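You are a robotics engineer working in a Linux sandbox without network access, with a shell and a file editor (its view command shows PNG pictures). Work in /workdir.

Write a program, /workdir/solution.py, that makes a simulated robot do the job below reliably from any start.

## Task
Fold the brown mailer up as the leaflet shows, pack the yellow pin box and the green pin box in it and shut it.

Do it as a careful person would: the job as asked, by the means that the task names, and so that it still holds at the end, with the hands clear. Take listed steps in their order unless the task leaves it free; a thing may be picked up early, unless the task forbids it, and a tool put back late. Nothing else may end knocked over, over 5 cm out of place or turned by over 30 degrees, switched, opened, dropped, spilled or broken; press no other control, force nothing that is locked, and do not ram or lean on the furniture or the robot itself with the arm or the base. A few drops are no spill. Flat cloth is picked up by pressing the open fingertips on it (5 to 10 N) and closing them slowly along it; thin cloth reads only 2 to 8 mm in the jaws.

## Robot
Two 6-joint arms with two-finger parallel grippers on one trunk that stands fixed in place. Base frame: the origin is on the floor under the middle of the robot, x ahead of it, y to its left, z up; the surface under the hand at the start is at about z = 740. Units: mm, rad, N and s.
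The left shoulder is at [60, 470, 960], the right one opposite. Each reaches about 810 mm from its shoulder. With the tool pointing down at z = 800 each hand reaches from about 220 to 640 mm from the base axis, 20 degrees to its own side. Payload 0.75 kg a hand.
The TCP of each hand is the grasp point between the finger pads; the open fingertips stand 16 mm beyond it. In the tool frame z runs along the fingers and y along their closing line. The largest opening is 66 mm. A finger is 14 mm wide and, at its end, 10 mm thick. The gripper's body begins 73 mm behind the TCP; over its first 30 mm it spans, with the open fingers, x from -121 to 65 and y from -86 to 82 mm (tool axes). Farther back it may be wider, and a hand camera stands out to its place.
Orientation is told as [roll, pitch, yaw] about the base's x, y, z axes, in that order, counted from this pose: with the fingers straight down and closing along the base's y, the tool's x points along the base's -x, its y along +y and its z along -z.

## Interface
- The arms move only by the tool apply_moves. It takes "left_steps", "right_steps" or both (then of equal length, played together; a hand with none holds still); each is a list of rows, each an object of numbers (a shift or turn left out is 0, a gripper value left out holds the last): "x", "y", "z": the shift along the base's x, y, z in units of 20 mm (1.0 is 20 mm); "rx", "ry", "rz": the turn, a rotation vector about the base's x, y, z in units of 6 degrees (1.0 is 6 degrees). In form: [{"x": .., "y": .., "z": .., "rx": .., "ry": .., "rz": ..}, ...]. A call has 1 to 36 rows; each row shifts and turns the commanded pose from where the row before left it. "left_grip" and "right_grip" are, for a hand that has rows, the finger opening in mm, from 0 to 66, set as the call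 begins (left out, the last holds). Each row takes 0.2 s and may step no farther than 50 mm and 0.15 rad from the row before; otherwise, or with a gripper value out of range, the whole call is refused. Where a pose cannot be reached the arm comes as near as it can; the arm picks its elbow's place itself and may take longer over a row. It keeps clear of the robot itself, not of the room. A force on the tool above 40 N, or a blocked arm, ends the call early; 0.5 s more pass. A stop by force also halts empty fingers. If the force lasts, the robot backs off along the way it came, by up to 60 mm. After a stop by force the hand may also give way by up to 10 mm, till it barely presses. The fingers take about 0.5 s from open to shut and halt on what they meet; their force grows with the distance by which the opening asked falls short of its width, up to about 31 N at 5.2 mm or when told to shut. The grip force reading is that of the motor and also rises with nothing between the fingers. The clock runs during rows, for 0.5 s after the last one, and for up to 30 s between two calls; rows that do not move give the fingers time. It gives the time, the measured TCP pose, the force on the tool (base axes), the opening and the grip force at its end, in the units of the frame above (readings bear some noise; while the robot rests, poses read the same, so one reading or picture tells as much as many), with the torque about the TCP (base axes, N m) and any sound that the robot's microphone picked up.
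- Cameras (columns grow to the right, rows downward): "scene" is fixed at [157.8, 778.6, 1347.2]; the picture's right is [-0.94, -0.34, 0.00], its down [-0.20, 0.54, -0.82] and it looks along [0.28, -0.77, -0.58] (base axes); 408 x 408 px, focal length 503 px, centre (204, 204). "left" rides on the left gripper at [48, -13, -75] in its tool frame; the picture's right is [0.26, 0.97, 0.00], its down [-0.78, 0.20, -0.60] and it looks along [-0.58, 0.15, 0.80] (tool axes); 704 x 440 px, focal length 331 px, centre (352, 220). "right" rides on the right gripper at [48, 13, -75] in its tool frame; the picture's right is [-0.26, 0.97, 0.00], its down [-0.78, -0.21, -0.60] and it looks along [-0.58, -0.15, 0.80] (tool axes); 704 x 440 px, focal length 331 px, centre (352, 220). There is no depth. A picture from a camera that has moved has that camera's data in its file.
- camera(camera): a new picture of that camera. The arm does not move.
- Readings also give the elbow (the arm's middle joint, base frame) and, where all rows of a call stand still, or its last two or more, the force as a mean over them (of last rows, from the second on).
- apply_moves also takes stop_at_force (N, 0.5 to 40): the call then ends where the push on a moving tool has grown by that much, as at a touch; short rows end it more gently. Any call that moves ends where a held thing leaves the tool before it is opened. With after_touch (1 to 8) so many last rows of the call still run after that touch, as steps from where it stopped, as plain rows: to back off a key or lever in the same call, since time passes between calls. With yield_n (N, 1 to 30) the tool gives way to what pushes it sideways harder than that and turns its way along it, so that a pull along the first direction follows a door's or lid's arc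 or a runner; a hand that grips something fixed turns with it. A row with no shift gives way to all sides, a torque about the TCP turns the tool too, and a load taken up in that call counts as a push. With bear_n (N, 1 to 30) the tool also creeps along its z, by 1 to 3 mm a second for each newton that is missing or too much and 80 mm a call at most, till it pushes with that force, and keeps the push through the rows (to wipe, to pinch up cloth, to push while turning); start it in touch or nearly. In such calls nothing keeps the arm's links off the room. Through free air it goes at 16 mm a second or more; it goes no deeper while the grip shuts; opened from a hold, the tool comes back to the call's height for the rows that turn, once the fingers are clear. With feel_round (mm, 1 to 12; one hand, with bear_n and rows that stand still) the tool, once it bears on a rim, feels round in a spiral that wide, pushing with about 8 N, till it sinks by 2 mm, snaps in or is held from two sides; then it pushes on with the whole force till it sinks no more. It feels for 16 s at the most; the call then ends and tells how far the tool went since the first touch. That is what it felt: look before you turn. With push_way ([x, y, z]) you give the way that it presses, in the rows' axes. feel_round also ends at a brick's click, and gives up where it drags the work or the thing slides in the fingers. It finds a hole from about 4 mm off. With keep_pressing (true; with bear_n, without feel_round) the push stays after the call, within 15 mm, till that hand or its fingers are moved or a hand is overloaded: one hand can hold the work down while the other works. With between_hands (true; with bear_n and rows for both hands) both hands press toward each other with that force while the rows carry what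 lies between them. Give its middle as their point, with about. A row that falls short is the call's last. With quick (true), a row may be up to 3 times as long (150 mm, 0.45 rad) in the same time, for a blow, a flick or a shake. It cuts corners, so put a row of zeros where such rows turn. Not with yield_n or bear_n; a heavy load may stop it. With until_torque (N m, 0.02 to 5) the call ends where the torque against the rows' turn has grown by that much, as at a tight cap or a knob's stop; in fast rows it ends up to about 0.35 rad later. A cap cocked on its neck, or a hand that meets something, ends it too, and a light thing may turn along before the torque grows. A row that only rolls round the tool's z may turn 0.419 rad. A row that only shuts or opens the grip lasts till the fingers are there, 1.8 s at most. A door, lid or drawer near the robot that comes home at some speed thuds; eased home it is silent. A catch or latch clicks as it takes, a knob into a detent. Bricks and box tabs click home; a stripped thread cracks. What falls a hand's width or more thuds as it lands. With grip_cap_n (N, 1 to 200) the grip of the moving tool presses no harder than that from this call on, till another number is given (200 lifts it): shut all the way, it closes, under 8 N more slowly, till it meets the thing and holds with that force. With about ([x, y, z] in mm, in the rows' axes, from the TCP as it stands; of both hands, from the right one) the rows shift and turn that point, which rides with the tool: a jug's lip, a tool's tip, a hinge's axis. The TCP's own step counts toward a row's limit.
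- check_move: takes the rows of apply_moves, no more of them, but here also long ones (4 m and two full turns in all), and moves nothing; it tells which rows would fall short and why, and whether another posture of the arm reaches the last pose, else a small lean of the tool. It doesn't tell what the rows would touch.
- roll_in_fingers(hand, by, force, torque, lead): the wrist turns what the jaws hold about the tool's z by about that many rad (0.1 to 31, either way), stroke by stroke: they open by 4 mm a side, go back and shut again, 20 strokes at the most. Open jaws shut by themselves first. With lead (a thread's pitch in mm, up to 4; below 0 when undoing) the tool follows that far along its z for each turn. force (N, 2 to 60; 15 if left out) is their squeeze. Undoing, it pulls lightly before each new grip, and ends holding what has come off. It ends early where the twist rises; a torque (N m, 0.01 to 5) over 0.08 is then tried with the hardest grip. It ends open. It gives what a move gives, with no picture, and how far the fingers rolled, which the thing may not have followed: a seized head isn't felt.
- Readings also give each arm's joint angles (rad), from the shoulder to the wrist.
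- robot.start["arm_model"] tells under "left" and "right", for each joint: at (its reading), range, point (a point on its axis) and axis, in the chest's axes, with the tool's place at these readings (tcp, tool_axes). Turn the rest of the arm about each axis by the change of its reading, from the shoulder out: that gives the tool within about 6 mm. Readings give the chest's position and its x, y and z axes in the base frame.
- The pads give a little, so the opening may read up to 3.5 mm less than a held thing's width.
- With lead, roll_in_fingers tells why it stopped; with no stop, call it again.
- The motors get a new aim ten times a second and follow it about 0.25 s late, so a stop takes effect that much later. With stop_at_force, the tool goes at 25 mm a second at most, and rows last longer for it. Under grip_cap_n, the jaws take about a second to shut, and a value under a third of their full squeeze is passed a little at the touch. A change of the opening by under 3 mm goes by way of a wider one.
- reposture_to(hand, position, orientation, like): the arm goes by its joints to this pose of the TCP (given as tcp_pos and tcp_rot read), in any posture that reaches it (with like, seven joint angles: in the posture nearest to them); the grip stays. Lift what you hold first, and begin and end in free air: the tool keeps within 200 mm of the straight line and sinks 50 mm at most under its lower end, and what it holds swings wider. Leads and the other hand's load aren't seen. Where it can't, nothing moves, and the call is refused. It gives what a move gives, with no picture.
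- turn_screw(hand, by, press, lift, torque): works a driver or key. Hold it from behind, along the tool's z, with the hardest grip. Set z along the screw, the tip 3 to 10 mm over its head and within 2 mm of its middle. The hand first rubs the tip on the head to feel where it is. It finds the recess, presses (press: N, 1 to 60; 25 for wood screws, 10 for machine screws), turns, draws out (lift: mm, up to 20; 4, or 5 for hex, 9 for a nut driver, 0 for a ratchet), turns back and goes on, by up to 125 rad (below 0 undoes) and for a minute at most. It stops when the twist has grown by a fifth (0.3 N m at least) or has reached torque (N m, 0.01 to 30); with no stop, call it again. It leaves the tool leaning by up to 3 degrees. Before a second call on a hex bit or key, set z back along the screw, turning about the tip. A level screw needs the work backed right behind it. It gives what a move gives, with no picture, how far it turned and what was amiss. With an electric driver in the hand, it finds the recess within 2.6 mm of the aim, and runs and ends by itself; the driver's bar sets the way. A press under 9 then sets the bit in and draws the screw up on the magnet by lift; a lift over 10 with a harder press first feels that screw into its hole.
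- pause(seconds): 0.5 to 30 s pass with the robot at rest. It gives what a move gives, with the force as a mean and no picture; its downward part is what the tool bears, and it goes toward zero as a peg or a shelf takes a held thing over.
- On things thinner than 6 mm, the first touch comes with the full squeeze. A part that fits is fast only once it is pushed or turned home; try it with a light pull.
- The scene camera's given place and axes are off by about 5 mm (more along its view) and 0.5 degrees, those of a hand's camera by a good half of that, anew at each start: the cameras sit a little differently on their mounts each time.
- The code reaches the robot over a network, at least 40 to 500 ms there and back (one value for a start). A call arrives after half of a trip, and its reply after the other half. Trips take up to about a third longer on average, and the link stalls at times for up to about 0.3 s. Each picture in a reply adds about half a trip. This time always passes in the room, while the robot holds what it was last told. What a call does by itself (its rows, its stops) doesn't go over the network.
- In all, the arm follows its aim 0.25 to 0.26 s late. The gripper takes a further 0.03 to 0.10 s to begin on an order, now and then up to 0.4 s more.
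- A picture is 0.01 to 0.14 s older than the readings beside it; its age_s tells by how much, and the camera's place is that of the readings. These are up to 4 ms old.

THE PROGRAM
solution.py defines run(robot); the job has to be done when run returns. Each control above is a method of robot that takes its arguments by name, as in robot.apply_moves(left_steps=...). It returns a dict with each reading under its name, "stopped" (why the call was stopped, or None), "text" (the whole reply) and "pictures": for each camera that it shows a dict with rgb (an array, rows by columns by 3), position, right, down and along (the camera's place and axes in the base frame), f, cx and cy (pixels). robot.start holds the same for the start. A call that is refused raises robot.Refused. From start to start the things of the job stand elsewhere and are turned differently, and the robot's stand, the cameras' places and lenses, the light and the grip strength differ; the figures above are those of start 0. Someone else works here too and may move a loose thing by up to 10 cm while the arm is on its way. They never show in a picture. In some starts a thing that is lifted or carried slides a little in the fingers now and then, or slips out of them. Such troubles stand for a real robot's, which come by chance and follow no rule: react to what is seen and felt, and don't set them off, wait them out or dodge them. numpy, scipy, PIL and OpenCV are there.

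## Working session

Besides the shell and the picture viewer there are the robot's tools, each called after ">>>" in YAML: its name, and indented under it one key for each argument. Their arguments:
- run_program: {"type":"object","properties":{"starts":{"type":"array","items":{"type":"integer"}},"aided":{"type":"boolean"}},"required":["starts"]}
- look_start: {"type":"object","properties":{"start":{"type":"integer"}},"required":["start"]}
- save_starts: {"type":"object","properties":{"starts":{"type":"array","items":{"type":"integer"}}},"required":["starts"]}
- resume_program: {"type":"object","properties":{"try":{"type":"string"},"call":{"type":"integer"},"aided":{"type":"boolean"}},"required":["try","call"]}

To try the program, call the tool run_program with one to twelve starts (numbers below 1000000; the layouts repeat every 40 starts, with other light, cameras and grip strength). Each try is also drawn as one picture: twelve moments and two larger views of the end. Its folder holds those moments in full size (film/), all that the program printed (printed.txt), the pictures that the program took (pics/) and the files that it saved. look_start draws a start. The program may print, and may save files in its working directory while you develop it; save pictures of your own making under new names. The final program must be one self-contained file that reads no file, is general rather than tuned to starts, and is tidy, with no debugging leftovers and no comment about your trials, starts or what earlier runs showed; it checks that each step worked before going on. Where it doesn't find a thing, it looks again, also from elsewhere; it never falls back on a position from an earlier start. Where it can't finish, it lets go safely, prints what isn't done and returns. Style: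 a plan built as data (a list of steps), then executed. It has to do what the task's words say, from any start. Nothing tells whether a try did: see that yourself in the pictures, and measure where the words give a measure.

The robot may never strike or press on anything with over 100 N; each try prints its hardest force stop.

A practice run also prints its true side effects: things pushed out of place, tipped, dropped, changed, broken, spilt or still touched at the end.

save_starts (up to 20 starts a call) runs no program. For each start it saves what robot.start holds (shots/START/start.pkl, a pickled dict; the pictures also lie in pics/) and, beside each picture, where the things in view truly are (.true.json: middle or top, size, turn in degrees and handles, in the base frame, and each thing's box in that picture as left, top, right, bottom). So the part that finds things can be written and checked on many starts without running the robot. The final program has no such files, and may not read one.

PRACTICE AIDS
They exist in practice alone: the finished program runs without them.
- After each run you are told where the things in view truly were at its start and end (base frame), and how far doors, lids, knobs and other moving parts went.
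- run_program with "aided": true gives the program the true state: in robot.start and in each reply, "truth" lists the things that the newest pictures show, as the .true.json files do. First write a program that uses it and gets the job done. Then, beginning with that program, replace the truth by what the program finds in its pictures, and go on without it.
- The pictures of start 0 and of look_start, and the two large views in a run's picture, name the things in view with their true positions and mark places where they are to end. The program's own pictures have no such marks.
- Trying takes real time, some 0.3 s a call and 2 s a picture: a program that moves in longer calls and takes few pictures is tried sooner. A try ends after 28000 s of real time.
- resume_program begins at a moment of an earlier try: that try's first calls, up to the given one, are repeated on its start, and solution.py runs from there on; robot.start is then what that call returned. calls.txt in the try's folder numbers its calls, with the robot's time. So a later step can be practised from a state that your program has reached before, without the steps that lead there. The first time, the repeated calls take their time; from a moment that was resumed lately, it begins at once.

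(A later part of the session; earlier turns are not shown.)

>>> run_program:
  starts: [283,287,293,294,295,296,297,300,301,302]

```text
start 283: the program ran to its end; ended at 762 s after 413 calls; force stops 0; side effects: none; picture: runs/082_start283/film.png
truly, at the start (base frame, mm): brown mailer middle [325.0, 134.0, 741.0], turned -120.0 degrees; yellow pin box middle [266.0, 378.0, 748.0], turned 89.0 degrees; brown mailer inside top [329.0, 133.0, 743.0], turned -120.0 degrees; green pin box middle [414.0, -302.0, 748.0], turned -163.0 degrees; brown mailer right back ear middle [337.0, -1.0, 741.0], turned to 0.0 degrees (shut 90.0, open 0.0); brown mailer right lid wing middle [411.0, -32.0, 741.0], turned to 0.0 degrees (shut 90.0, open 0.0); brown mailer right inner wall middle [235.0, -24.0, 741.0], turned to -0.0 degrees (shut 90.0, open 0.0); brown mailer right wall top middle [250.0, 2.0, 741.0], turned to -0.0 degrees (shut 90.0, open 0.0); brown mailer right outer wall middle [265.0, 29.0, 741.0], turned to -0.0 degrees (shut 90.0, open 0.0); brown mailer left inner wall middle [415.0, 293.0, 741.0], turned to -0.0 degrees (shut 90.0, open 0.0); brown mailer back wall middle [394.0, 95.0, 741.0], turned to -0.0 degrees (shut 90.0, open 0.0); brown mailer lid middle [461.0, 57.0, 741.0], turned to -0.0 degrees (shut 90.0, open 0.0); brown mailer left wall top middle [400.0, 267.0, 741.0], turned to -0.0 degrees (shut 90.0, open 0.0); brown mailer left outer wall middle [385.0, 240.0, 741.0], turned to -0.0 degrees (shut 90.0, open 0.0); brown mailer tuck flap middle [525.0, 21.0, 741.0], turned to -0.0 degrees (shut 90.0, open 0.0); brown mailer right front ear middle [202.0, 75.0, 741.0], turned to -0.0 degrees (shut 90.0,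 open 0.0)
truly, at the end (base frame, mm): brown mailer middle [341.0, -16.0, 741.0], turned -89.0 degrees; brown mailer right wall top middle [342.0, -106.0, 797.0], turned to 79.2 degrees (shut 90.0, open 0.0); brown mailer left wall top middle [340.0, 74.0, 797.0], turned to 80.0 degrees (shut 90.0, open 0.0); brown mailer right outer wall middle [342.0, -110.0, 769.0], turned to 89.6 degrees (shut 90.0, open 0.0); brown mailer right inner wall middle [342.0, -103.0, 771.0], turned to 100.0 degrees (shut 90.0, open 0.0); brown mailer left outer wall middle [340.0, 77.0, 769.0], turned to 89.6 degrees (shut 90.0, open 0.0); brown mailer left inner wall middle [340.0, 70.0, 771.0], turned to 99.1 degrees (shut 90.0, open 0.0); brown mailer lid middle [341.0, -16.0, 794.0], turned to 91.2 degrees (shut 90.0, open 0.0); brown mailer front wall middle [289.0, -17.0, 769.0], turned to 89.0 degrees (shut 90.0, open 0.0); brown mailer back wall middle [392.0, -16.0, 769.0], turned to 91.4 degrees (shut 90.0, open 0.0); leaflet middle [707.0, 78.0, 873.0], turned -92.0 degrees
truly, parts that move: brown mailer right back ear turns from 90 (shut) to 0 (open) degrees: 0 at the start, -32.5 to 172 on the way, 89.5 at the end; brown mailer right lid wing turns from 90 (shut) to 0 (open) degrees: 0 at the start, -33.5 to 172 on the way, 99.8 at the end; brown mailer right inner wall turns from 90 (shut) to 0 (open) degrees: -0 at the start, -0 to 114.5 on the way, 100 at the end; brown mailer right wall top turns from 90 (shut) to 0 (open) degrees: -0 at the start, -0 to 98.2 on the way, 79.2 at the end; brown mailer right outer wall turns from 90 (shut) to 0 (open) degrees: -0 at the start, -0.1 to 90.6 on the way, 89.6 at the end; brown mailer left inner wall turns from 90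 (shut) to 0 (open) degrees: -0 at the start, -0 to 113.4 on the way, 99.1 at the end; brown mailer back wall turns from 90 (shut) to 0 (open) degrees: -0 at the start, -0 to 147.7 on the way, 91.4 at the end; brown mailer lid turns from 90 (shut) to 0 (open) degrees: -0 at the start, -21.2 to 91.3 on the way, 91.2 at the end
The mailer is folded, packed and shut.

start 287: the program ran to its end; ended at 836 s after 391 calls; force stops 0; side effects: none; picture: runs/082_start287/film.png
truly, at the start (base frame, mm): brown mailer middle [337.0, 56.0, 741.0], turned -102.0 degrees; yellow pin box middle [333.0, 425.0, 748.0], turned 28.0 degrees; brown mailer inside top [341.0, 55.0, 743.0], turned -102.0 degrees; green pin box middle [318.0, -219.0, 748.0], turned -9.0 degrees; brown mailer right wall top middle [305.0, -92.0, 741.0], turned to -0.0 degrees (shut 90.0, open 0.0); brown mailer right outer wall middle [312.0, -62.0, 741.0], turned to -0.0 degrees (shut 90.0, open 0.0); brown mailer right inner wall middle [299.0, -122.0, 741.0], turned to -0.0 degrees (shut 90.0, open 0.0); brown mailer right front ear middle [238.0, -37.0, 741.0], turned to -0.0 degrees (shut 90.0, open 0.0); brown mailer right back ear middle [389.0, -70.0, 741.0], turned to 0.0 degrees (shut 90.0, open 0.0); brown mailer left wall top middle [369.0, 205.0, 741.0], turned to -0.0 degrees (shut 90.0, open 0.0); brown mailer left inner wall middle [375.0, 234.0, 741.0], turned to -0.0 degrees (shut 90.0, open 0.0); brown mailer left outer wall middle [363.0, 174.0, 741.0], turned to -0.0 degrees (shut 90.0, open 0.0); brown mailer front wall middle [260.0, 73.0, 741.0], turned to 0.0 degrees (shut 90.0, open 0.0); brown mailer left front ear middle [285.0, 182.0, 741.0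], turned to -0.0 degrees (shut 90.0, open 0.0); brown mailer left back ear middle [437.0, 150.0, 741.0], turned to 0.0 degrees (shut 90.0, open 0.0); brown mailer back wall middle [415.0, 40.0, 741.0], turned to -0.0 degrees (shut 90.0, open 0.0)
truly, at the end (base frame, mm): brown mailer middle [343.0, -20.0, 741.0], turned -88.0 degrees; brown mailer right wall top middle [346.0, -110.0, 797.0], turned to 78.9 degrees (shut 90.0, open 0.0); brown mailer left wall top middle [340.0, 70.0, 797.0], turned to 80.5 degrees (shut 90.0, open 0.0); brown mailer left outer wall middle [340.0, 73.0, 769.0], turned to 89.6 degrees (shut 90.0, open 0.0); brown mailer right outer wall middle [346.0, -113.0, 769.0], turned to 89.6 degrees (shut 90.0, open 0.0); brown mailer right inner wall middle [346.0, -106.0, 771.0], turned to 100.2 degrees (shut 90.0, open 0.0); brown mailer left inner wall middle [340.0, 66.0, 771.0], turned to 98.6 degrees (shut 90.0, open 0.0); brown mailer lid middle [343.0, -20.0, 794.0], turned to 91.2 degrees (shut 90.0, open 0.0); brown mailer front wall middle [291.0, -22.0, 769.0], turned to 89.0 degrees (shut 90.0, open 0.0); brown mailer tuck flap middle [294.0, -22.0, 768.0], turned to 88.3 degrees (shut 90.0, open 0.0); brown mailer back wall middle [394.0, -18.0, 769.0], turned to 91.4 degrees (shut 90.0, open 0.0); leaflet middle [701.0, 111.0, 873.0], turned -89.0 degrees
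truly, parts that move: brown mailer right wall top turns from 90 (shut) to 0 (open) degrees: -0 at the start, -0.1 to 99 on the way, 78.9 at the end; brown mailer right outer wall turns from 90 (shut) to 0 (open) degrees: -0 at the start, -0.1 to 90.6 on the way, 89.6 at the end; brown mailer right inner wall turns from 90 (shut) to 0 (open) degrees: -0 at the start, -0 to 112.4 on the way, 100.2 at the end; brown mailer right front ear turns from 90 (shut) to 0 (open) degrees: -0 at the start, -35.1 to 172 on the way, 89.5 at the end; brown mailer right back ear turns from 90 (shut) to 0 (open) degrees: 0 at the start, -38.3 to 172 on the way, 89.5 at the end; brown mailer left wall top turns from 90 (shut) to 0 (open) degrees: -0 at the start, -0 to 98.6 on the way, 80.5 at the end; brown mailer left inner wall turns from 90 (shut) to 0 (open) degrees: -0 at the start, -0 to 112.4 on the way, 98.6 at the end; brown mailer left outer wall turns from 90 (shut) to 0 (open) degrees: -0 at the start, -0.1 to 90.5 on the way, 89.6 at the end
The mailer is folded, packed and shut.

start 293: the program ran to its end; ended at 824 s after 417 calls; force stops 0; side effects: none; picture: runs/082_start293/film.png
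truly, at the start (base frame, mm): brown mailer middle [328.0, 42.0, 741.0], turned -75.0 degrees; yellow pin box middle [412.0, 229.0, 748.0], turned -117.0 degrees; brown mailer inside top [332.0, 43.0, 743.0], turned -75.0 degrees; green pin box middle [389.0, -292.0, 748.0], turned 26.0 degrees; brown mailer right inner wall middle [374.0, -134.0, 741.0], turned to -0.0 degrees (shut 90.0, open 0.0); brown mailer right wall top middle [367.0, -105.0, 741.0], turned to -0.0 degrees (shut 90.0, open 0.0); brown mailer right front ear middle [282.0, -86.0, 741.0], turned to -0.0 degrees (shut 90.0, open 0.0); brown mailer right outer wall middle [359.0, -75.0, 741.0], turned to -0.0 degrees (shut 90.0, open 0.0); brown mailer left outer wall middle [297.0, 159.0, 741.0], turned to -0.0 degrees (shut 90.0, open 0.0); brown mailer right back ear middle [432.0, -47.0, 741.0], turned to 0.0 degrees (shut 90.0, open 0.0); brown mailer left wall top middle [289.0, 189.0, 741.0], turned to -0.0 degrees (shut 90.0, open 0.0); brown mailer left back ear middle [374.0, 171.0, 741.0], turned to 0.0 degrees (shut 90.0, open 0.0); brown mailer left inner wall middle [281.0, 218.0, 741.0], turned to -0.0 degrees (shut 90.0, open 0.0); brown mailer left front ear middle [224.0, 131.0, 741.0], turned to -0.0 degrees (shut 90.0, open 0.0); brown mailer front wall middle [252.0, 22.0, 741.0], turned to 0.0 degrees (shut 90.0, open 0.0); brown mailer back wall middle [404.0, 62.0, 741.0], turned to -0.0 degrees (shut 90.0, open 0.0)
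truly, at the end (base frame, mm): brown mailer middle [351.0, -21.0, 741.0], turned -88.0 degrees; brown mailer right wall top middle [354.0, -111.0, 797.0], turned to 79.7 degrees (shut 90.0, open 0.0); brown mailer left wall top middle [349.0, 70.0, 797.0], turned to 79.1 degrees (shut 90.0, open 0.0); brown mailer right outer wall middle [354.0, -114.0, 769.0], turned to 89.6 degrees (shut 90.0, open 0.0); brown mailer left outer wall middle [349.0, 73.0, 769.0], turned to 89.6 degrees (shut 90.0, open 0.0); brown mailer right inner wall middle [354.0, -107.0, 771.0], turned to 99.5 degrees (shut 90.0, open 0.0); brown mailer left inner wall middle [349.0, 66.0, 771.0], turned to 100.0 degrees (shut 90.0, open 0.0); brown mailer lid middle [352.0, -21.0, 795.0], turned to 90.0 degrees (shut 90.0, open 0.0); brown mailer tuck flap middle [302.0, -22.0, 770.0], turned to 89.5 degrees (shut 90.0, open 0.0); brown mailer front wall middle [299.0, -22.0, 769.0], turned to 89.0 degrees (shut 90.0, open 0.0); brown mailer back wall middle [402.0, -19.0, 769.0], turned to 91.4 degrees (shut 90.0, open 0.0); leaflet middle [710.0, -9.0, 873.0], turned -92.0 degrees
truly, parts that move: brown mailer right inner wall turns from 90 (shut) to 0 (open) degrees: -0 at the start, -0 to 114.2 on the way, 99.5 at the end; brown mailer right wall top turns from 90 (shut) to 0 (open) degrees: -0 at the start, -0 to 99.1 on the way, 79.7 at the end; brown mailer right front ear turns from 90 (shut) to 0 (open) degrees: -0 at the start, -35.5 to 172 on the way, 89.4 at the end; brown mailer right outer wall turns from 90 (shut) to 0 (open) degrees: -0 at the start, -0.1 to 90.5 on the way, 89.6 at the end; brown mailer left outer wall turns from 90 (shut) to 0 (open) degrees: -0 at the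 start, -0.1 to 90.5 on the way, 89.6 at the end; brown mailer right back ear turns from 90 (shut) to 0 (open) degrees: 0 at the start, -38.6 to 172 on the way, 89.5 at the end; brown mailer left wall top turns from 90 (shut) to 0 (open) degrees: -0 at the start, -0.2 to 99.2 on the way, 79.1 at the end; brown mailer left back ear turns from 90 (shut) to 0 (open) degrees: 0 at the start, -40.2 to 172 on the way, 89.5 at the end
The mailer is folded, packed and shut.

start 294: the program ran to its end; ended at 748 s after 407 calls; force stops 0; side effects: none; picture: runs/082_start294/film.png
truly, at the start (base frame, mm): brown mailer middle [411.0, 76.0, 741.0], turned -39.0 degrees; yellow pin box middle [302.0, 333.0, 748.0], turned -161.0 degrees; brown mailer inside top [413.0, 79.0, 743.0], turned -39.0 degrees; green pin box middle [596.0, -169.0, 748.0], turned -3.0 degrees; brown mailer left back ear middle [373.0, 207.0, 741.0], turned to 0.0 degrees (shut 90.0, open 0.0); brown mailer left outer wall middle [317.0, 152.0, 741.0], turned to -0.0 degrees (shut 90.0, open 0.0); brown mailer left wall top middle [293.0, 172.0, 741.0], turned to -0.0 degrees (shut 90.0, open 0.0); brown mailer left lid wing middle [431.0, 262.0, 741.0], turned to 0.0 degrees (shut 90.0, open 0.0); brown mailer left inner wall middle [270.0, 191.0, 741.0], turned to -0.0 degrees (shut 90.0, open 0.0); brown mailer back wall middle [461.0, 137.0, 741.0], turned to -0.0 degrees (shut 90.0, open 0.0); brown mailer lid middle [509.0, 197.0, 741.0], turned to -0.0 degrees (shut 90.0, open 0.0); brown mailer left front ear middle [275.0, 87.0, 741.0], turned to -0.0 degrees (shut 90.0, open 0.0); brown mailer front wall middle [361.0, 15.0, 741.0], turned to 0.0 degrees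 (shut 90.0, open 0.0); brown mailer tuck flap middle [556.0, 254.0, 741.0], turned to -0.0 degrees (shut 90.0, open 0.0); brown mailer right back ear middle [547.0, 65.0, 741.0], turned to 0.0 degrees (shut 90.0, open 0.0); brown mailer right lid wing middle [589.0, 133.0, 741.0], turned to 0.0 degrees (shut 90.0, open 0.0)
truly, at the end (base frame, mm): brown mailer middle [376.0, 70.0, 741.0], turned -100.0 degrees; brown mailer left wall top middle [392.0, 159.0, 797.0], turned to 80.0 degrees (shut 90.0, open 0.0); brown mailer right wall top middle [360.0, -18.0, 797.0], turned to 79.2 degrees (shut 90.0, open 0.0); brown mailer left outer wall middle [392.0, 162.0, 769.0], turned to 89.6 degrees (shut 90.0, open 0.0); brown mailer left inner wall middle [391.0, 155.0, 771.0], turned to 99.1 degrees (shut 90.0, open 0.0); brown mailer right outer wall middle [359.0, -22.0, 769.0], turned to 89.6 degrees (shut 90.0, open 0.0); brown mailer right inner wall middle [360.0, -15.0, 771.0], turned to 99.9 degrees (shut 90.0, open 0.0); brown mailer lid middle [376.0, 70.0, 794.0], turned to 91.2 degrees (shut 90.0, open 0.0); brown mailer front wall middle [324.0, 80.0, 769.0], turned to 89.0 degrees (shut 90.0, open 0.0); brown mailer back wall middle [426.0, 61.0, 769.0], turned to 91.4 degrees (shut 90.0, open 0.0); leaflet middle [711.0, 359.0, 873.0], turned -47.0 degrees
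truly, parts that move: brown mailer left back ear turns from 90 (shut) to 0 (open) degrees: 0 at the start, -27.9 to 172 on the way, 89.5 at the end; brown mailer left outer wall turns from 90 (shut) to 0 (open) degrees: -0 at the start, -0.1 to 90.5 on the way, 89.6 at the end; brown mailer left wall top turns from 90 (shut) to 0 (open) degrees: -0 at the start, -0 to 99.2 on the way, 80 at the end; brown mailer left lid wing turns from 90 (shut) to 0 (open) degrees: 0 at the start, -38.8 to 172 on the way, 99.8 at the end; brown mailer left inner wall turns from 90 (shut) to 0 (open) degrees: -0 at the start, -0 to 113.2 on the way, 99.1 at the end; brown mailer back wall turns from 90 (shut) to 0 (open) degrees: -0 at the start, -1.3 to 146.6 on the way, 91.4 at the end; brown mailer lid turns from 90 (shut) to 0 (open) degrees: -0 at the start, -13.2 to 91.3 on the way, 91.2 at the end; brown mailer left front ear turns from 90 (shut) to 0 (open) degrees: -0 at the start, -40.5 to 172 on the way, 89.4 at the end
The mailer is folded, packed and shut.

start 295: the program ran to its end; ended at 747 s after 417 calls; force stops 0; side effects: none; picture: runs/082_start295/film.png
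truly, at the start (base frame, mm): brown mailer middle [309.0, 18.0, 741.0], turned -68.0 degrees; yellow pin box middle [428.0, 358.0, 748.0], turned 72.0 degrees; brown mailer inside top [312.0, 20.0, 743.0], turned -68.0 degrees; green pin box middle [320.0, -367.0, 748.0], turned 155.0 degrees; brown mailer right outer wall middle [354.0, -94.0, 741.0], turned to -0.0 degrees (shut 90.0, open 0.0); brown mailer right wall top middle [366.0, -123.0, 741.0], turned to -0.0 degrees (shut 90.0, open 0.0); brown mailer right inner wall middle [377.0, -150.0, 741.0], turned to -0.0 degrees (shut 90.0, open 0.0); brown mailer right front ear middle [279.0, -115.0, 741.0], turned to -0.0 degrees (shut 90.0, open 0.0); brown mailer right back ear middle [423.0, -57.0, 741.0], turned to 0.0 degrees (shut 90.0, open 0.0); brown mailer front wall middle [236.0, -12.0, 741.0], turned to 0.0 degrees (shut 90.0, open 0.0); brown mailer back wall middle [382.0, 48.0, 741.0], turned to -0.0 degrees (shut 90.0, open 0.0); brown mailer left back ear middle [338.0, 151.0, 741.0], turned to 0.0 degrees (shut 90.0, open 0.0); brown mailer left outer wall middle [263.0, 130.0, 741.0], turned to -0.0 degrees (shut 90.0, open 0.0); brown mailer left wall top middle [251.0, 159.0, 741.0], turned to -0.0 degrees (shut 90.0, open 0.0); brown mailer right lid wing middle [492.0, -17.0, 741.0], turned to 0.0 degrees (shut 90.0, open 0.0); brown mailer left inner wall middle [240.0, 186.0, 741.0], turned to -0.0 degrees (shut 90.0, open 0.0)
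truly, at the end (base frame, mm): brown mailer middle [354.0, -18.0, 741.0], turned -89.0 degrees; brown mailer left wall top middle [353.0, 72.0, 797.0], turned to 79.9 degrees (shut 90.0, open 0.0); brown mailer right wall top middle [355.0, -108.0, 797.0], turned to 80.7 degrees (shut 90.0, open 0.0); brown mailer left outer wall middle [352.0, 75.0, 769.0], turned to 89.6 degrees (shut 90.0, open 0.0); brown mailer right outer wall middle [356.0, -112.0, 769.0], turned to 89.6 degrees (shut 90.0, open 0.0); brown mailer left inner wall middle [353.0, 68.0, 771.0], turned to 99.2 degrees (shut 90.0, open 0.0); brown mailer right inner wall middle [355.0, -105.0, 771.0], turned to 98.4 degrees (shut 90.0, open 0.0); brown mailer lid middle [354.0, -18.0, 794.0], turned to 91.3 degrees (shut 90.0, open 0.0); brown mailer front wall middle [302.0, -19.0, 769.0], turned to 89.0 degrees (shut 90.0, open 0.0); brown mailer back wall middle [405.0, -17.0, 769.0], turned to 91.4 degrees (shut 90.0, open 0.0); leaflet middle [709.0, -37.0, 873.0], turned -92.0 degrees
truly, parts that move: brown mailer right outer wall turns from 90 (shut) to 0 (open) degrees: -0 at the start, -0.1 to 90.5 on the way, 89.6 at the end; brown mailer right wall top turns from 90 (shut) to 0 (open) degrees: -0 at the start, -0 to 98 on the way, 80.7 at the end; brown mailer right inner wall turns from 90 (shut) to 0 (open) degrees: -0 at the start, -0 to 113.2 on the way, 98.4 at the end; brown mailer right front ear turns from 90 (shut) to 0 (open) degrees: -0 at the start, -36.4 to 172 on the way, 89.4 at the end; brown mailer right back ear turns from 90 (shut) to 0 (open) degrees: 0 at the start, -31.3 to 172 on the way, 89.5 at the end; brown mailer front wall turns from 90 (shut) to 0 (open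) degrees: 0 at the start, 0 to 148.8 on the way, 89 at the end; brown mailer back wall turns from 90 (shut) to 0 (open) degrees: -0 at the start, -0 to 147.1 on the way, 91.4 at the end; brown mailer left back ear turns from 90 (shut) to 0 (open) degrees: 0 at the start, -33.2 to 172 on the way, 89.5 at the end
The mailer is folded, packed and shut.

start 296: the program ran to its end; ended at 720 s after 393 calls; force stops 0; side effects: none; picture: runs/082_start296/film.png
truly, at the start (base frame, mm): brown mailer middle [340.0, -134.0, 741.0], turned -88.0 degrees; yellow pin box middle [364.0, 177.0, 748.0], turned 137.0 degrees; brown mailer inside top [344.0, -134.0, 743.0], turned -88.0 degrees; green pin box middle [401.0, -486.0, 748.0], turned 101.0 degrees; brown mailer left inner wall middle [335.0, 48.0, 741.0], turned to -0.0 degrees (shut 90.0, open 0.0); brown mailer left wall top middle [336.0, 18.0, 741.0], turned to -0.0 degrees (shut 90.0, open 0.0); brown mailer left outer wall middle [337.0, -13.0, 741.0], turned to -0.0 degrees (shut 90.0, open 0.0); brown mailer left back ear middle [414.0, -19.0, 741.0], turned to 0.0 degrees (shut 90.0, open 0.0); brown mailer left front ear middle [259.0, -24.0, 741.0], turned to -0.0 degrees (shut 90.0, open 0.0); brown mailer left lid wing middle [494.0, -27.0, 741.0], turned to 0.0 degrees (shut 90.0, open 0.0); brown mailer right inner wall middle [345.0, -316.0, 741.0], turned to -0.0 degrees (shut 90.0, open 0.0); brown mailer right wall top middle [344.0, -286.0, 741.0], turned to -0.0 degrees (shut 90.0, open 0.0); brown mailer back wall middle [419.0, -131.0, 741.0], turned to -0.0 degrees (shut 90.0, open 0.0); brown mailer right outer wall middle [343.0, -255.0, 741.0], turned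 to -0.0 degrees (shut 90.0, open 0.0); brown mailer front wall middle [261.0, -136.0, 741.0], turned to 0.0 degrees (shut 90.0, open 0.0); brown mailer right front ear middle [266.0, -248.0, 741.0], turned to -0.0 degrees (shut 90.0, open 0.0)
truly, at the end (base frame, mm): brown mailer middle [353.0, -24.0, 741.0], turned -88.0 degrees; brown mailer left wall top middle [349.0, 66.0, 797.0], turned to 79.5 degrees (shut 90.0, open 0.0); brown mailer right wall top middle [356.0, -114.0, 797.0], turned to 79.6 degrees (shut 90.0, open 0.0); brown mailer left outer wall middle [349.0, 69.0, 769.0], turned to 89.6 degrees (shut 90.0, open 0.0); brown mailer right outer wall middle [357.0, -118.0, 769.0], turned to 89.6 degrees (shut 90.0, open 0.0); brown mailer left inner wall middle [349.0, 62.0, 771.0], turned to 99.6 degrees (shut 90.0, open 0.0); brown mailer right inner wall middle [356.0, -111.0, 771.0], turned to 99.5 degrees (shut 90.0, open 0.0); brown mailer lid middle [353.0, -24.0, 795.0], turned to 90.1 degrees (shut 90.0, open 0.0); brown mailer tuck flap middle [304.0, -26.0, 770.0], turned to 89.5 degrees (shut 90.0, open 0.0); brown mailer front wall middle [301.0, -26.0, 769.0], turned to 89.0 degrees (shut 90.0, open 0.0); brown mailer back wall middle [404.0, -22.0, 769.0], turned to 91.4 degrees (shut 90.0, open 0.0); leaflet middle [742.0, -260.0, 873.0], turned -92.0 degrees
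truly, parts that move: brown mailer left inner wall turns from 90 (shut) to 0 (open) degrees: -0 at the start, -0 to 114.7 on the way, 99.6 at the end; brown mailer left wall top turns from 90 (shut) to 0 (open) degrees: -0 at the start, -0 to 99.2 on the way, 79.5 at the end; brown mailer left outer wall turns from 90 (shut) to 0 (open) degrees: -0 at the start, -0.1 to 90.5 on the way, 89.6 at the end; brown mailer left back ear turns from 90 (shut) to 0 (open) degrees: 0 at the start, -39.3 to 172 on the way, 89.5 at the end; brown mailer left front ear turns from 90 (shut) to 0 (open) degrees: -0 at the start, -62.1 to 172 on the way, 89.4 at the end; brown mailer left lid wing turns from 90 (shut) to 0 (open) degrees: 0 at the start, -30.1 to 172 on the way, 100 at the end; brown mailer right inner wall turns from 90 (shut) to 0 (open) degrees: -0 at the start, -0 to 114.7 on the way, 99.5 at the end; brown mailer right wall top turns from 90 (shut) to 0 (open) degrees: -0 at the start, -0 to 98.9 on the way, 79.6 at the end
The mailer is folded, packed and shut.

start 297: the program ran to its end; ended at 703 s after 399 calls; force stops 0; side effects: none; picture: runs/082_start297/film.png
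truly, at the start (base frame, mm): brown mailer middle [355.0, -75.0, 741.0], turned -110.0 degrees; yellow pin box middle [539.0, 105.0, 748.0], turned -177.0 degrees; brown mailer inside top [358.0, -76.0, 743.0], turned -110.0 degrees; green pin box middle [437.0, -357.0, 748.0], turned 136.0 degrees; brown mailer left front ear middle [320.0, 57.0, 741.0], turned to -0.0 degrees (shut 90.0, open 0.0); brown mailer left wall top middle [406.0, 68.0, 741.0], turned to -0.0 degrees (shut 90.0, open 0.0); brown mailer left outer wall middle [396.0, 39.0, 741.0], turned to -0.0 degrees (shut 90.0, open 0.0); brown mailer left inner wall middle [417.0, 96.0, 741.0], turned to -0.0 degrees (shut 90.0, open 0.0); brown mailer right back ear middle [389.0, -207.0, 741.0], turned to 0.0 degrees (shut 90.0, open 0.0); brown mailer right outer wall middle [314.0, -189.0, 741.0], turned to -0.0 degrees (shut 90.0, open 0.0); brown mailer right lid wing middle [468.0, -224.0, 741.0], turned to 0.0 degrees (shut 90.0, open 0.0); brown mailer front wall middle [281.0, -48.0, 741.0], turned to 0.0 degrees (shut 90.0, open 0.0); brown mailer left back ear middle [466.0, 4.0, 741.0], turned to 0.0 degrees (shut 90.0, open 0.0); brown mailer right front ear middle [244.0, -154.0, 741.0], turned to -0.0 degrees (shut 90.0, open 0.0); brown mailer back wall middle [429.0, -102.0, 741.0], turned to -0.0 degrees (shut 90.0, open 0.0); brown mailer lid middle [502.0, -128.0, 741.0], turned to -0.0 degrees (shut 90.0, open 0.0)
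truly, at the end (base frame, mm): brown mailer middle [357.0, -16.0, 741.0], turned -85.0 degrees; brown mailer left wall top middle [349.0, 74.0, 797.0], turned to 79.9 degrees (shut 90.0, open 0.0); brown mailer right wall top middle [365.0, -106.0, 797.0], turned to 79.9 degrees (shut 90.0, open 0.0); brown mailer left outer wall middle [349.0, 77.0, 769.0], turned to 89.6 degrees (shut 90.0, open 0.0); brown mailer left inner wall middle [350.0, 70.0, 771.0], turned to 99.2 degrees (shut 90.0, open 0.0); brown mailer right outer wall middle [365.0, -109.0, 769.0], turned to 89.6 degrees (shut 90.0, open 0.0); brown mailer right inner wall middle [364.0, -102.0, 771.0], turned to 99.2 degrees (shut 90.0, open 0.0); brown mailer lid middle [357.0, -16.0, 795.0], turned to 90.1 degrees (shut 90.0, open 0.0); brown mailer tuck flap middle [308.0, -20.0, 770.0], turned to 89.5 degrees (shut 90.0, open 0.0); brown mailer front wall middle [305.0, -20.0, 769.0], turned to 89.0 degrees (shut 90.0, open 0.0); brown mailer back wall middle [408.0, -12.0, 769.0], turned to 91.4 degrees (shut 90.0, open 0.0); leaflet middle [708.0, -139.0, 873.0], turned -91.0 degrees
truly, parts that move: brown mailer left front ear turns from 90 (shut) to 0 (open) degrees: -0 at the start, -45.2 to 172 on the way, 89.4 at the end; brown mailer left wall top turns from 90 (shut) to 0 (open) degrees: -0 at the start, -0 to 99.2 on the way, 79.9 at the end; brown mailer left outer wall turns from 90 (shut) to 0 (open) degrees: -0 at the start, -0.1 to 90.5 on the way, 89.6 at the end; brown mailer left inner wall turns from 90 (shut) to 0 (open) degrees: -0 at the start, -0 to 114.6 on the way, 99.2 at the end; brown mailer right back ear turns from 90 (shut) to 0 (open) degrees: 0 at the start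, -34.2 to 172 on the way, 89.5 at the end; brown mailer right outer wall turns from 90 (shut) to 0 (open) degrees: -0 at the start, -0.1 to 90.5 on the way, 89.6 at the end; brown mailer right lid wing turns from 90 (shut) to 0 (open) degrees: 0 at the start, -31.1 to 172 on the way, 99.4 at the end; brown mailer front wall turns from 90 (shut) to 0 (open) degrees: 0 at the start, 0 to 147.7 on the way, 89 at the end
The mailer is folded, packed and shut.

start 300: the program ran to its end; ended at 759 s after 405 calls; force stops 0; side effects: none; picture: runs/082_start300/film.png
truly, at the start (base frame, mm): brown mailer middle [349.0, -162.0, 741.0], turned -97.0 degrees; yellow pin box middle [368.0, 169.0, 748.0], turned -80.0 degrees; brown mailer inside top [353.0, -163.0, 743.0], turned -97.0 degrees; green pin box middle [486.0, -493.0, 748.0], turned -118.0 degrees; brown mailer left front ear middle [286.0, -42.0, 741.0], turned to -0.0 degrees (shut 90.0, open 0.0); brown mailer left wall top middle [367.0, -12.0, 741.0], turned to -0.0 degrees (shut 90.0, open 0.0); brown mailer left outer wall middle [364.0, -42.0, 741.0], turned to -0.0 degrees (shut 90.0, open 0.0); brown mailer left inner wall middle [371.0, 18.0, 741.0], turned to -0.0 degrees (shut 90.0, open 0.0); brown mailer front wall middle [271.0, -153.0, 741.0], turned to 0.0 degrees (shut 90.0, open 0.0); brown mailer left back ear middle [440.0, -60.0, 741.0], turned to 0.0 degrees (shut 90.0, open 0.0); brown mailer back wall middle [428.0, -172.0, 741.0], turned to -0.0 degrees (shut 90.0, open 0.0); brown mailer left lid wing middle [517.0, -80.0, 741.0], turned to 0.0 degrees (shut 90.0, open 0.0); brown mailer right inner wall middle [328.0, -343.0, 741.0], turned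 to -0.0 degrees (shut 90.0, open 0.0); brown mailer right front ear middle [259.0, -265.0, 741.0], turned to -0.0 degrees (shut 90.0, open 0.0); brown mailer right wall top middle [331.0, -313.0, 741.0], turned to -0.0 degrees (shut 90.0, open 0.0); brown mailer right back ear middle [413.0, -283.0, 741.0], turned to 0.0 degrees (shut 90.0, open 0.0)
truly, at the end (base frame, mm): brown mailer middle [371.0, -20.0, 741.0], turned -89.0 degrees; brown mailer left wall top middle [369.0, 70.0, 797.0], turned to 80.4 degrees (shut 90.0, open 0.0); brown mailer right wall top middle [373.0, -110.0, 797.0], turned to 79.6 degrees (shut 90.0, open 0.0); brown mailer left outer wall middle [369.0, 74.0, 769.0], turned to 89.6 degrees (shut 90.0, open 0.0); brown mailer right outer wall middle [373.0, -113.0, 769.0], turned to 89.6 degrees (shut 90.0, open 0.0); brown mailer left inner wall middle [369.0, 67.0, 771.0], turned to 98.8 degrees (shut 90.0, open 0.0); brown mailer right inner wall middle [372.0, -106.0, 771.0], turned to 99.5 degrees (shut 90.0, open 0.0); brown mailer lid middle [371.0, -20.0, 794.0], turned to 91.3 degrees (shut 90.0, open 0.0); brown mailer front wall middle [319.0, -21.0, 769.0], turned to 89.1 degrees (shut 90.0, open 0.0); brown mailer back wall middle [422.0, -19.0, 769.0], turned to 91.4 degrees (shut 90.0, open 0.0); leaflet middle [747.0, -108.0, 873.0], turned -87.0 degrees
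truly, parts that move: brown mailer left front ear turns from 90 (shut) to 0 (open) degrees: -0 at the start, -44.9 to 172 on the way, 89.4 at the end; brown mailer left wall top turns from 90 (shut) to 0 (open) degrees: -0 at the start, -0 to 98.9 on the way, 80.4 at the end; brown mailer left outer wall turns from 90 (shut) to 0 (open) degrees: -0 at the start, -0.1 to 90.6 on the way, 89.6 at the end; brown mailer left inner wall turns from 90 (shut) to 0 (open) degrees: -0 at the start, -0 to 113.3 on the way, 98.8 at the end; brown mailer front wall turns from 90 (shut) to 0 (open) degrees: 0 at the start, 0 to 146.4 on the way, 89.1 at the end; brown mailer left back ear turns from 90 (shut) to 0 (open) degrees: 0 at the start, -41.1 to 172 on the way, 89.5 at the end; brown mailer back wall turns from 90 (shut) to 0 (open) degrees: -0 at the start, -0 to 149.9 on the way, 91.4 at the end; brown mailer left lid wing turns from 90 (shut) to 0 (open) degrees: 0 at the start, -33.2 to 172 on the way, 100.3 at the end
The mailer is folded, packed and shut.

start 301: the program ran to its end; ended at 694 s after 399 calls; force stops 0; side effects: none; picture: runs/082_start301/film.png
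truly, at the start (base frame, mm): brown mailer middle [290.0, -56.0, 741.0], turned -62.0 degrees; yellow pin box middle [281.0, 245.0, 748.0], turned -64.0 degrees; brown mailer inside top [294.0, -55.0, 743.0], turned -62.0 degrees; green pin box middle [356.0, -392.0, 748.0], turned 134.0 degrees; brown mailer left lid wing middle [380.0, 108.0, 741.0], turned to 0.0 degrees (shut 90.0, open 0.0); brown mailer left back ear middle [305.0, 79.0, 741.0], turned to 0.0 degrees (shut 90.0, open 0.0); brown mailer lid middle [428.0, 18.0, 741.0], turned to -0.0 degrees (shut 90.0, open 0.0); brown mailer back wall middle [360.0, -19.0, 741.0], turned to -0.0 degrees (shut 90.0, open 0.0); brown mailer left outer wall middle [233.0, 50.0, 741.0], turned to -0.0 degrees (shut 90.0, open 0.0); brown mailer left wall top middle [218.0, 77.0, 741.0], turned to -0.0 degrees (shut 90.0, open 0.0); brown mailer right inner wall middle [377.0, -216.0, 741.0], turned to -0.0 degrees (shut 90.0, open 0.0); brown mailer left inner wall middle [204.0, 103.0, 741.0], turned to -0.0 degrees (shut 90.0, open 0.0); brown mailer right wall top middle [363.0, -190.0, 741.0], turned to -0.0 degrees (shut 90.0, open 0.0); brown mailer tuck flap middle [493.0, 53.0, 741.0], turned to -0.0 degrees (shut 90.0, open 0.0); brown mailer right outer wall middle [348.0, -163.0, 741.0], turned to -0.0 degrees (shut 90.0, open 0.0); brown mailer right front ear middle [276.0, -192.0, 741.0], turned to -0.0 degrees (shut 90.0, open 0.0)
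truly, at the end (base frame, mm): brown mailer middle [353.0, -18.0, 741.0], turned -88.0 degrees; brown mailer left wall top middle [351.0, 73.0, 797.0], turned to 80.3 degrees (shut 90.0, open 0.0); brown mailer right wall top middle [356.0, -108.0, 797.0], turned to 80.4 degrees (shut 90.0, open 0.0); brown mailer left outer wall middle [351.0, 76.0, 769.0], turned to 89.6 degrees (shut 90.0, open 0.0); brown mailer right outer wall middle [356.0, -111.0, 769.0], turned to 89.6 degrees (shut 90.0, open 0.0); brown mailer left inner wall middle [351.0, 69.0, 771.0], turned to 98.8 degrees (shut 90.0, open 0.0); brown mailer right inner wall middle [356.0, -104.0, 771.0], turned to 98.7 degrees (shut 90.0, open 0.0); brown mailer lid middle [354.0, -18.0, 794.0], turned to 91.2 degrees (shut 90.0, open 0.0); brown mailer front wall middle [301.0, -19.0, 769.0], turned to 89.1 degrees (shut 90.0, open 0.0); brown mailer back wall middle [404.0, -16.0, 769.0], turned to 91.4 degrees (shut 90.0, open 0.0); leaflet middle [712.0, -56.0, 873.0], turned -92.0 degrees
truly, parts that move: brown mailer left lid wing turns from 90 (shut) to 0 (open) degrees: 0 at the start, -32.4 to 172 on the way, 99.4 at the end; brown mailer left back ear turns from 90 (shut) to 0 (open) degrees: 0 at the start, -42.9 to 172 on the way, 89.5 at the end; brown mailer lid turns from 90 (shut) to 0 (open) degrees: -0 at the start, -19.1 to 91.3 on the way, 91.2 at the end; brown mailer back wall turns from 90 (shut) to 0 (open) degrees: -0 at the start, -0 to 150.3 on the way, 91.4 at the end; brown mailer left outer wall turns from 90 (shut) to 0 (open) degrees: -0 at the start, -0.1 to 90.5 on the way, 89.6 at the end; brown mailer left wall top turns from 90 (shut) to 0 (open) degrees: -0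 at the start, -0 to 98.9 on the way, 80.3 at the end; brown mailer right inner wall turns from 90 (shut) to 0 (open) degrees: -0 at the start, -0.1 to 113.5 on the way, 98.7 at the end; brown mailer left inner wall turns from 90 (shut) to 0 (open) degrees: -0 at the start, -0 to 113.6 on the way, 98.8 at the end
The mailer is folded, packed and shut.

start 302: the program ran to its end; ended at 820 s after 442 calls; force stops 0; side effects: none; picture: runs/082_start302/film.png
truly, at the start (base frame, mm): brown mailer middle [380.0, -181.0, 741.0], turned -102.0 degrees; yellow pin box middle [381.0, 190.0, 748.0], turned -129.0 degrees; brown mailer inside top [384.0, -182.0, 743.0], turned -102.0 degrees; green pin box middle [576.0, -444.0, 748.0], turned 150.0 degrees; brown mailer left inner wall middle [419.0, -4.0, 741.0], turned to -0.0 degrees (shut 90.0, open 0.0); brown mailer left front ear middle [328.0, -55.0, 741.0], turned to -0.0 degrees (shut 90.0, open 0.0); brown mailer left wall top middle [412.0, -33.0, 741.0], turned to -0.0 degrees (shut 90.0, open 0.0); brown mailer left outer wall middle [406.0, -63.0, 741.0], turned to -0.0 degrees (shut 90.0, open 0.0); brown mailer right inner wall middle [342.0, -359.0, 741.0], turned to -0.0 degrees (shut 90.0, open 0.0); brown mailer right wall top middle [348.0, -330.0, 741.0], turned to -0.0 degrees (shut 90.0, open 0.0); brown mailer right outer wall middle [355.0, -300.0, 741.0], turned to -0.0 degrees (shut 90.0, open 0.0); brown mailer right back ear middle [432.0, -308.0, 741.0], turned to 0.0 degrees (shut 90.0, open 0.0); brown mailer right front ear middle [281.0, -275.0, 741.0], turned to -0.0 degrees (shut 90.0, open 0.0); brown mailer left back ear middle [480.0, -88.0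, 741.0], turned to 0.0 degrees (shut 90.0, open 0.0); brown mailer right lid wing middle [512.0, -314.0, 741.0], turned to 0.0 degrees (shut 90.0, open 0.0); brown mailer front wall middle [303.0, -165.0, 741.0], turned to 0.0 degrees (shut 90.0, open 0.0)
truly, at the end (base frame, mm): brown mailer middle [359.0, -12.0, 741.0], turned -87.0 degrees; brown mailer right wall top middle [363.0, -102.0, 797.0], turned to 79.3 degrees (shut 90.0, open 0.0); brown mailer left wall top middle [354.0, 78.0, 797.0], turned to 79.5 degrees (shut 90.0, open 0.0); brown mailer right outer wall middle [363.0, -106.0, 769.0], turned to 89.6 degrees (shut 90.0, open 0.0); brown mailer left outer wall middle [354.0, 81.0, 769.0], turned to 89.6 degrees (shut 90.0, open 0.0); brown mailer right inner wall middle [363.0, -99.0, 771.0], turned to 99.8 degrees (shut 90.0, open 0.0); brown mailer left inner wall middle [355.0, 74.0, 771.0], turned to 99.6 degrees (shut 90.0, open 0.0); brown mailer lid middle [359.0, -12.0, 795.0], turned to 90.1 degrees (shut 90.0, open 0.0); brown mailer front wall middle [307.0, -15.0, 769.0], turned to 89.0 degrees (shut 90.0, open 0.0); brown mailer back wall middle [410.0, -10.0, 769.0], turned to 91.4 degrees (shut 90.0, open 0.0); leaflet middle [752.0, -137.0, 873.0], turned -87.0 degrees
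truly, parts that move: brown mailer left inner wall turns from 90 (shut) to 0 (open) degrees: -0 at the start, -0 to 114.3 on the way, 99.6 at the end; brown mailer left front ear turns from 90 (shut) to 0 (open) degrees: -0 at the start, -38.2 to 172 on the way, 89.4 at the end; brown mailer left wall top turns from 90 (shut) to 0 (open) degrees: -0 at the start, -0 to 99.2 on the way, 79.5 at the end; brown mailer left outer wall turns from 90 (shut) to 0 (open) degrees: -0 at the start, -0.1 to 90.5 on the way, 89.6 at the end; brown mailer right inner wall turns from 90 (shut) to 0 (open) degrees: -0 at the start, -0 to 116.2 on the way, 99.8 at the end; brown mailer right wall top turns from 90 (shut) to 0 (open) degrees: -0 at the start, -0 to 99.2 on the way, 79.3 at the end; brown mailer right outer wall turns from 90 (shut) to 0 (open) degrees: -0 at the start, -0.1 to 90.5 on the way, 89.6 at the end; brown mailer right back ear turns from 90 (shut) to 0 (open) degrees: 0 at the start, -36.3 to 172 on the way, 89.5 at the end
The mailer is folded, packed and shut.
```

```bash
cd /workdir; md5sum solution.py; wc -l solution.py; ls runs | grep '^082'; ls runs/082_start294 runs/082_start294/film; ls runs/082_start294/pics | tail -8
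```

```text
937342ed161bdcdf3abaa8776f98bbee  solution.py
1906 solution.py
082_start283
082_start287
082_start293
082_start294
082_start295
082_start296
082_start297
082_start300
082_start301
082_start302
runs/082_start294:
calls.txt
film
film.png
pics
printed.txt
solution.py

runs/082_start294/film:
00_0s.png
01_31s.png
02_57s.png
03_96s.png
04_124s.png
05_162s.png
06_216s.png
07_269s.png
08_363s.png
09_499s.png
10_618s.png
11_748s.png
451_left.json
451_left.png
452_right.json
452_right.png
453_left.json
453_left.png
454_right.json
454_right.png
```

View /workdir/runs/082_start294/film.png

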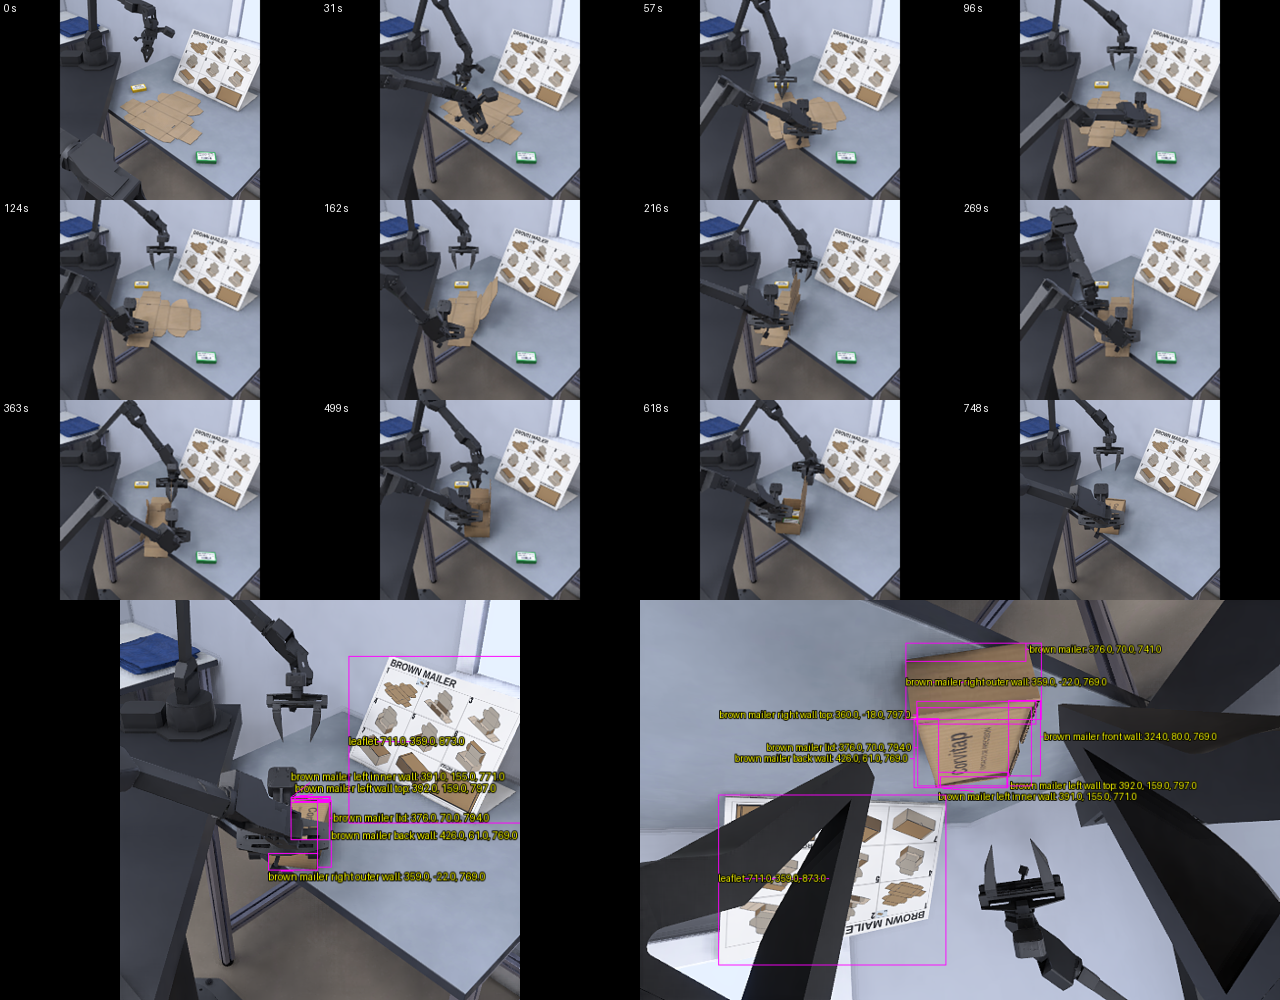

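```bash
cd /workdir; for d in runs/082_*; do echo $d $(cat $d/printed.txt | tr '\n' ' ') $(wc -l < $d/calls.txt) $(md5sum < $d/solution.py); done; python - <<'E'
from PIL import Image, ImageDraw
import glob
ds=sorted(glob.glob('runs/082_*'))
ims=[]
for d in ds:
    f=sorted(glob.glob(d+'/film/11_*.png'))[0]
    im=Image.open(f).convert('RGB'); print(f, im.size)
    im=im.resize((480,int(480*im.size[1]/im.size[0])))
    ImageDraw.Draw(im).text((5,5),d[-8:],fill=(255,0,0))
    ims.append(im)
w,h=ims[0].size
M=Image.new('RGB',(w*4,h*3))
for i,im in enumerate(ims): M.paste(im,((i%4)*w,(i//4)*h))
M.save('/tmp/end082.png')
E
grep -n "^def \|^class " solution.py | grep -i "pin\|pack\|box"
```

```text
runs/082_start283 The mailer is folded, packed and shut. 413 937342ed161bdcdf3abaa8776f98bbee -
runs/082_start287 The mailer is folded, packed and shut. 391 937342ed161bdcdf3abaa8776f98bbee -
runs/082_start293 The mailer is folded, packed and shut. 417 937342ed161bdcdf3abaa8776f98bbee -
runs/082_start294 The mailer is folded, packed and shut. 407 937342ed161bdcdf3abaa8776f98bbee -
runs/082_start295 The mailer is folded, packed and shut. 417 937342ed161bdcdf3abaa8776f98bbee -
runs/082_start296 The mailer is folded, packed and shut. 393 937342ed161bdcdf3abaa8776f98bbee -
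runs/082_start297 The mailer is folded, packed and shut. 399 937342ed161bdcdf3abaa8776f98bbee -
runs/082_start300 The mailer is folded, packed and shut. 405 937342ed161bdcdf3abaa8776f98bbee -
runs/082_start301 The mailer is folded, packed and shut. 399 937342ed161bdcdf3abaa8776f98bbee -
runs/082_start302 The mailer is folded, packed and shut. 442 937342ed161bdcdf3abaa8776f98bbee -
runs/082_start283/film/11_762s.png (640, 400)
runs/082_start287/film/11_836s.png (640, 400)
runs/082_start293/film/11_824s.png (640, 400)
runs/082_start294/film/11_748s.png (640, 400)
runs/082_start295/film/11_747s.png (640, 400)
runs/082_start296/film/11_720s.png (640, 400)
runs/082_start297/film/11_703s.png (640, 400)
runs/082_start300/film/11_759s.png (640, 400)
runs/082_start301/film/11_694s.png (640, 400)
runs/082_start302/film/11_820s.png (640, 400)
740:def mailer_solids(box, angles):
744:def search_mailer(views, box, angles, unsure):
761:def outline_of(canvas, box, angles):
774:def refine_mailer(views, box, angles, unsure):
813:def fit_mailer(views, box, angles, unsure):
838:def learn_casts(views, box):
873:def spot_pin(views, name, floor):
899:def spot_edge(views, box):
922:def tool(pos, lean=0, toward=0, spin=0):
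932:def from_side(hand, x, y, z, lean, spin=-90, toward=-90):
1191:def pry(job, edge, inward, length, spin, force, top):
1417:def astride(hand, y, z, lean, spin=-180, toward=-90):
1604:def clearance(patches, pin):
1611:def grasp(pin, spin, lean, roll, above):
1616:def choose_grasp(job, hand, pin, leans, spare=0.1):
1628:def approach(job, hand, pin, spin, lean, roll):
1699:def is_packed(job, name):
1704:def pack(job, name):
1732:def see_pin(job, name, hand):
1742:def find_pins(job, *pictures):
```

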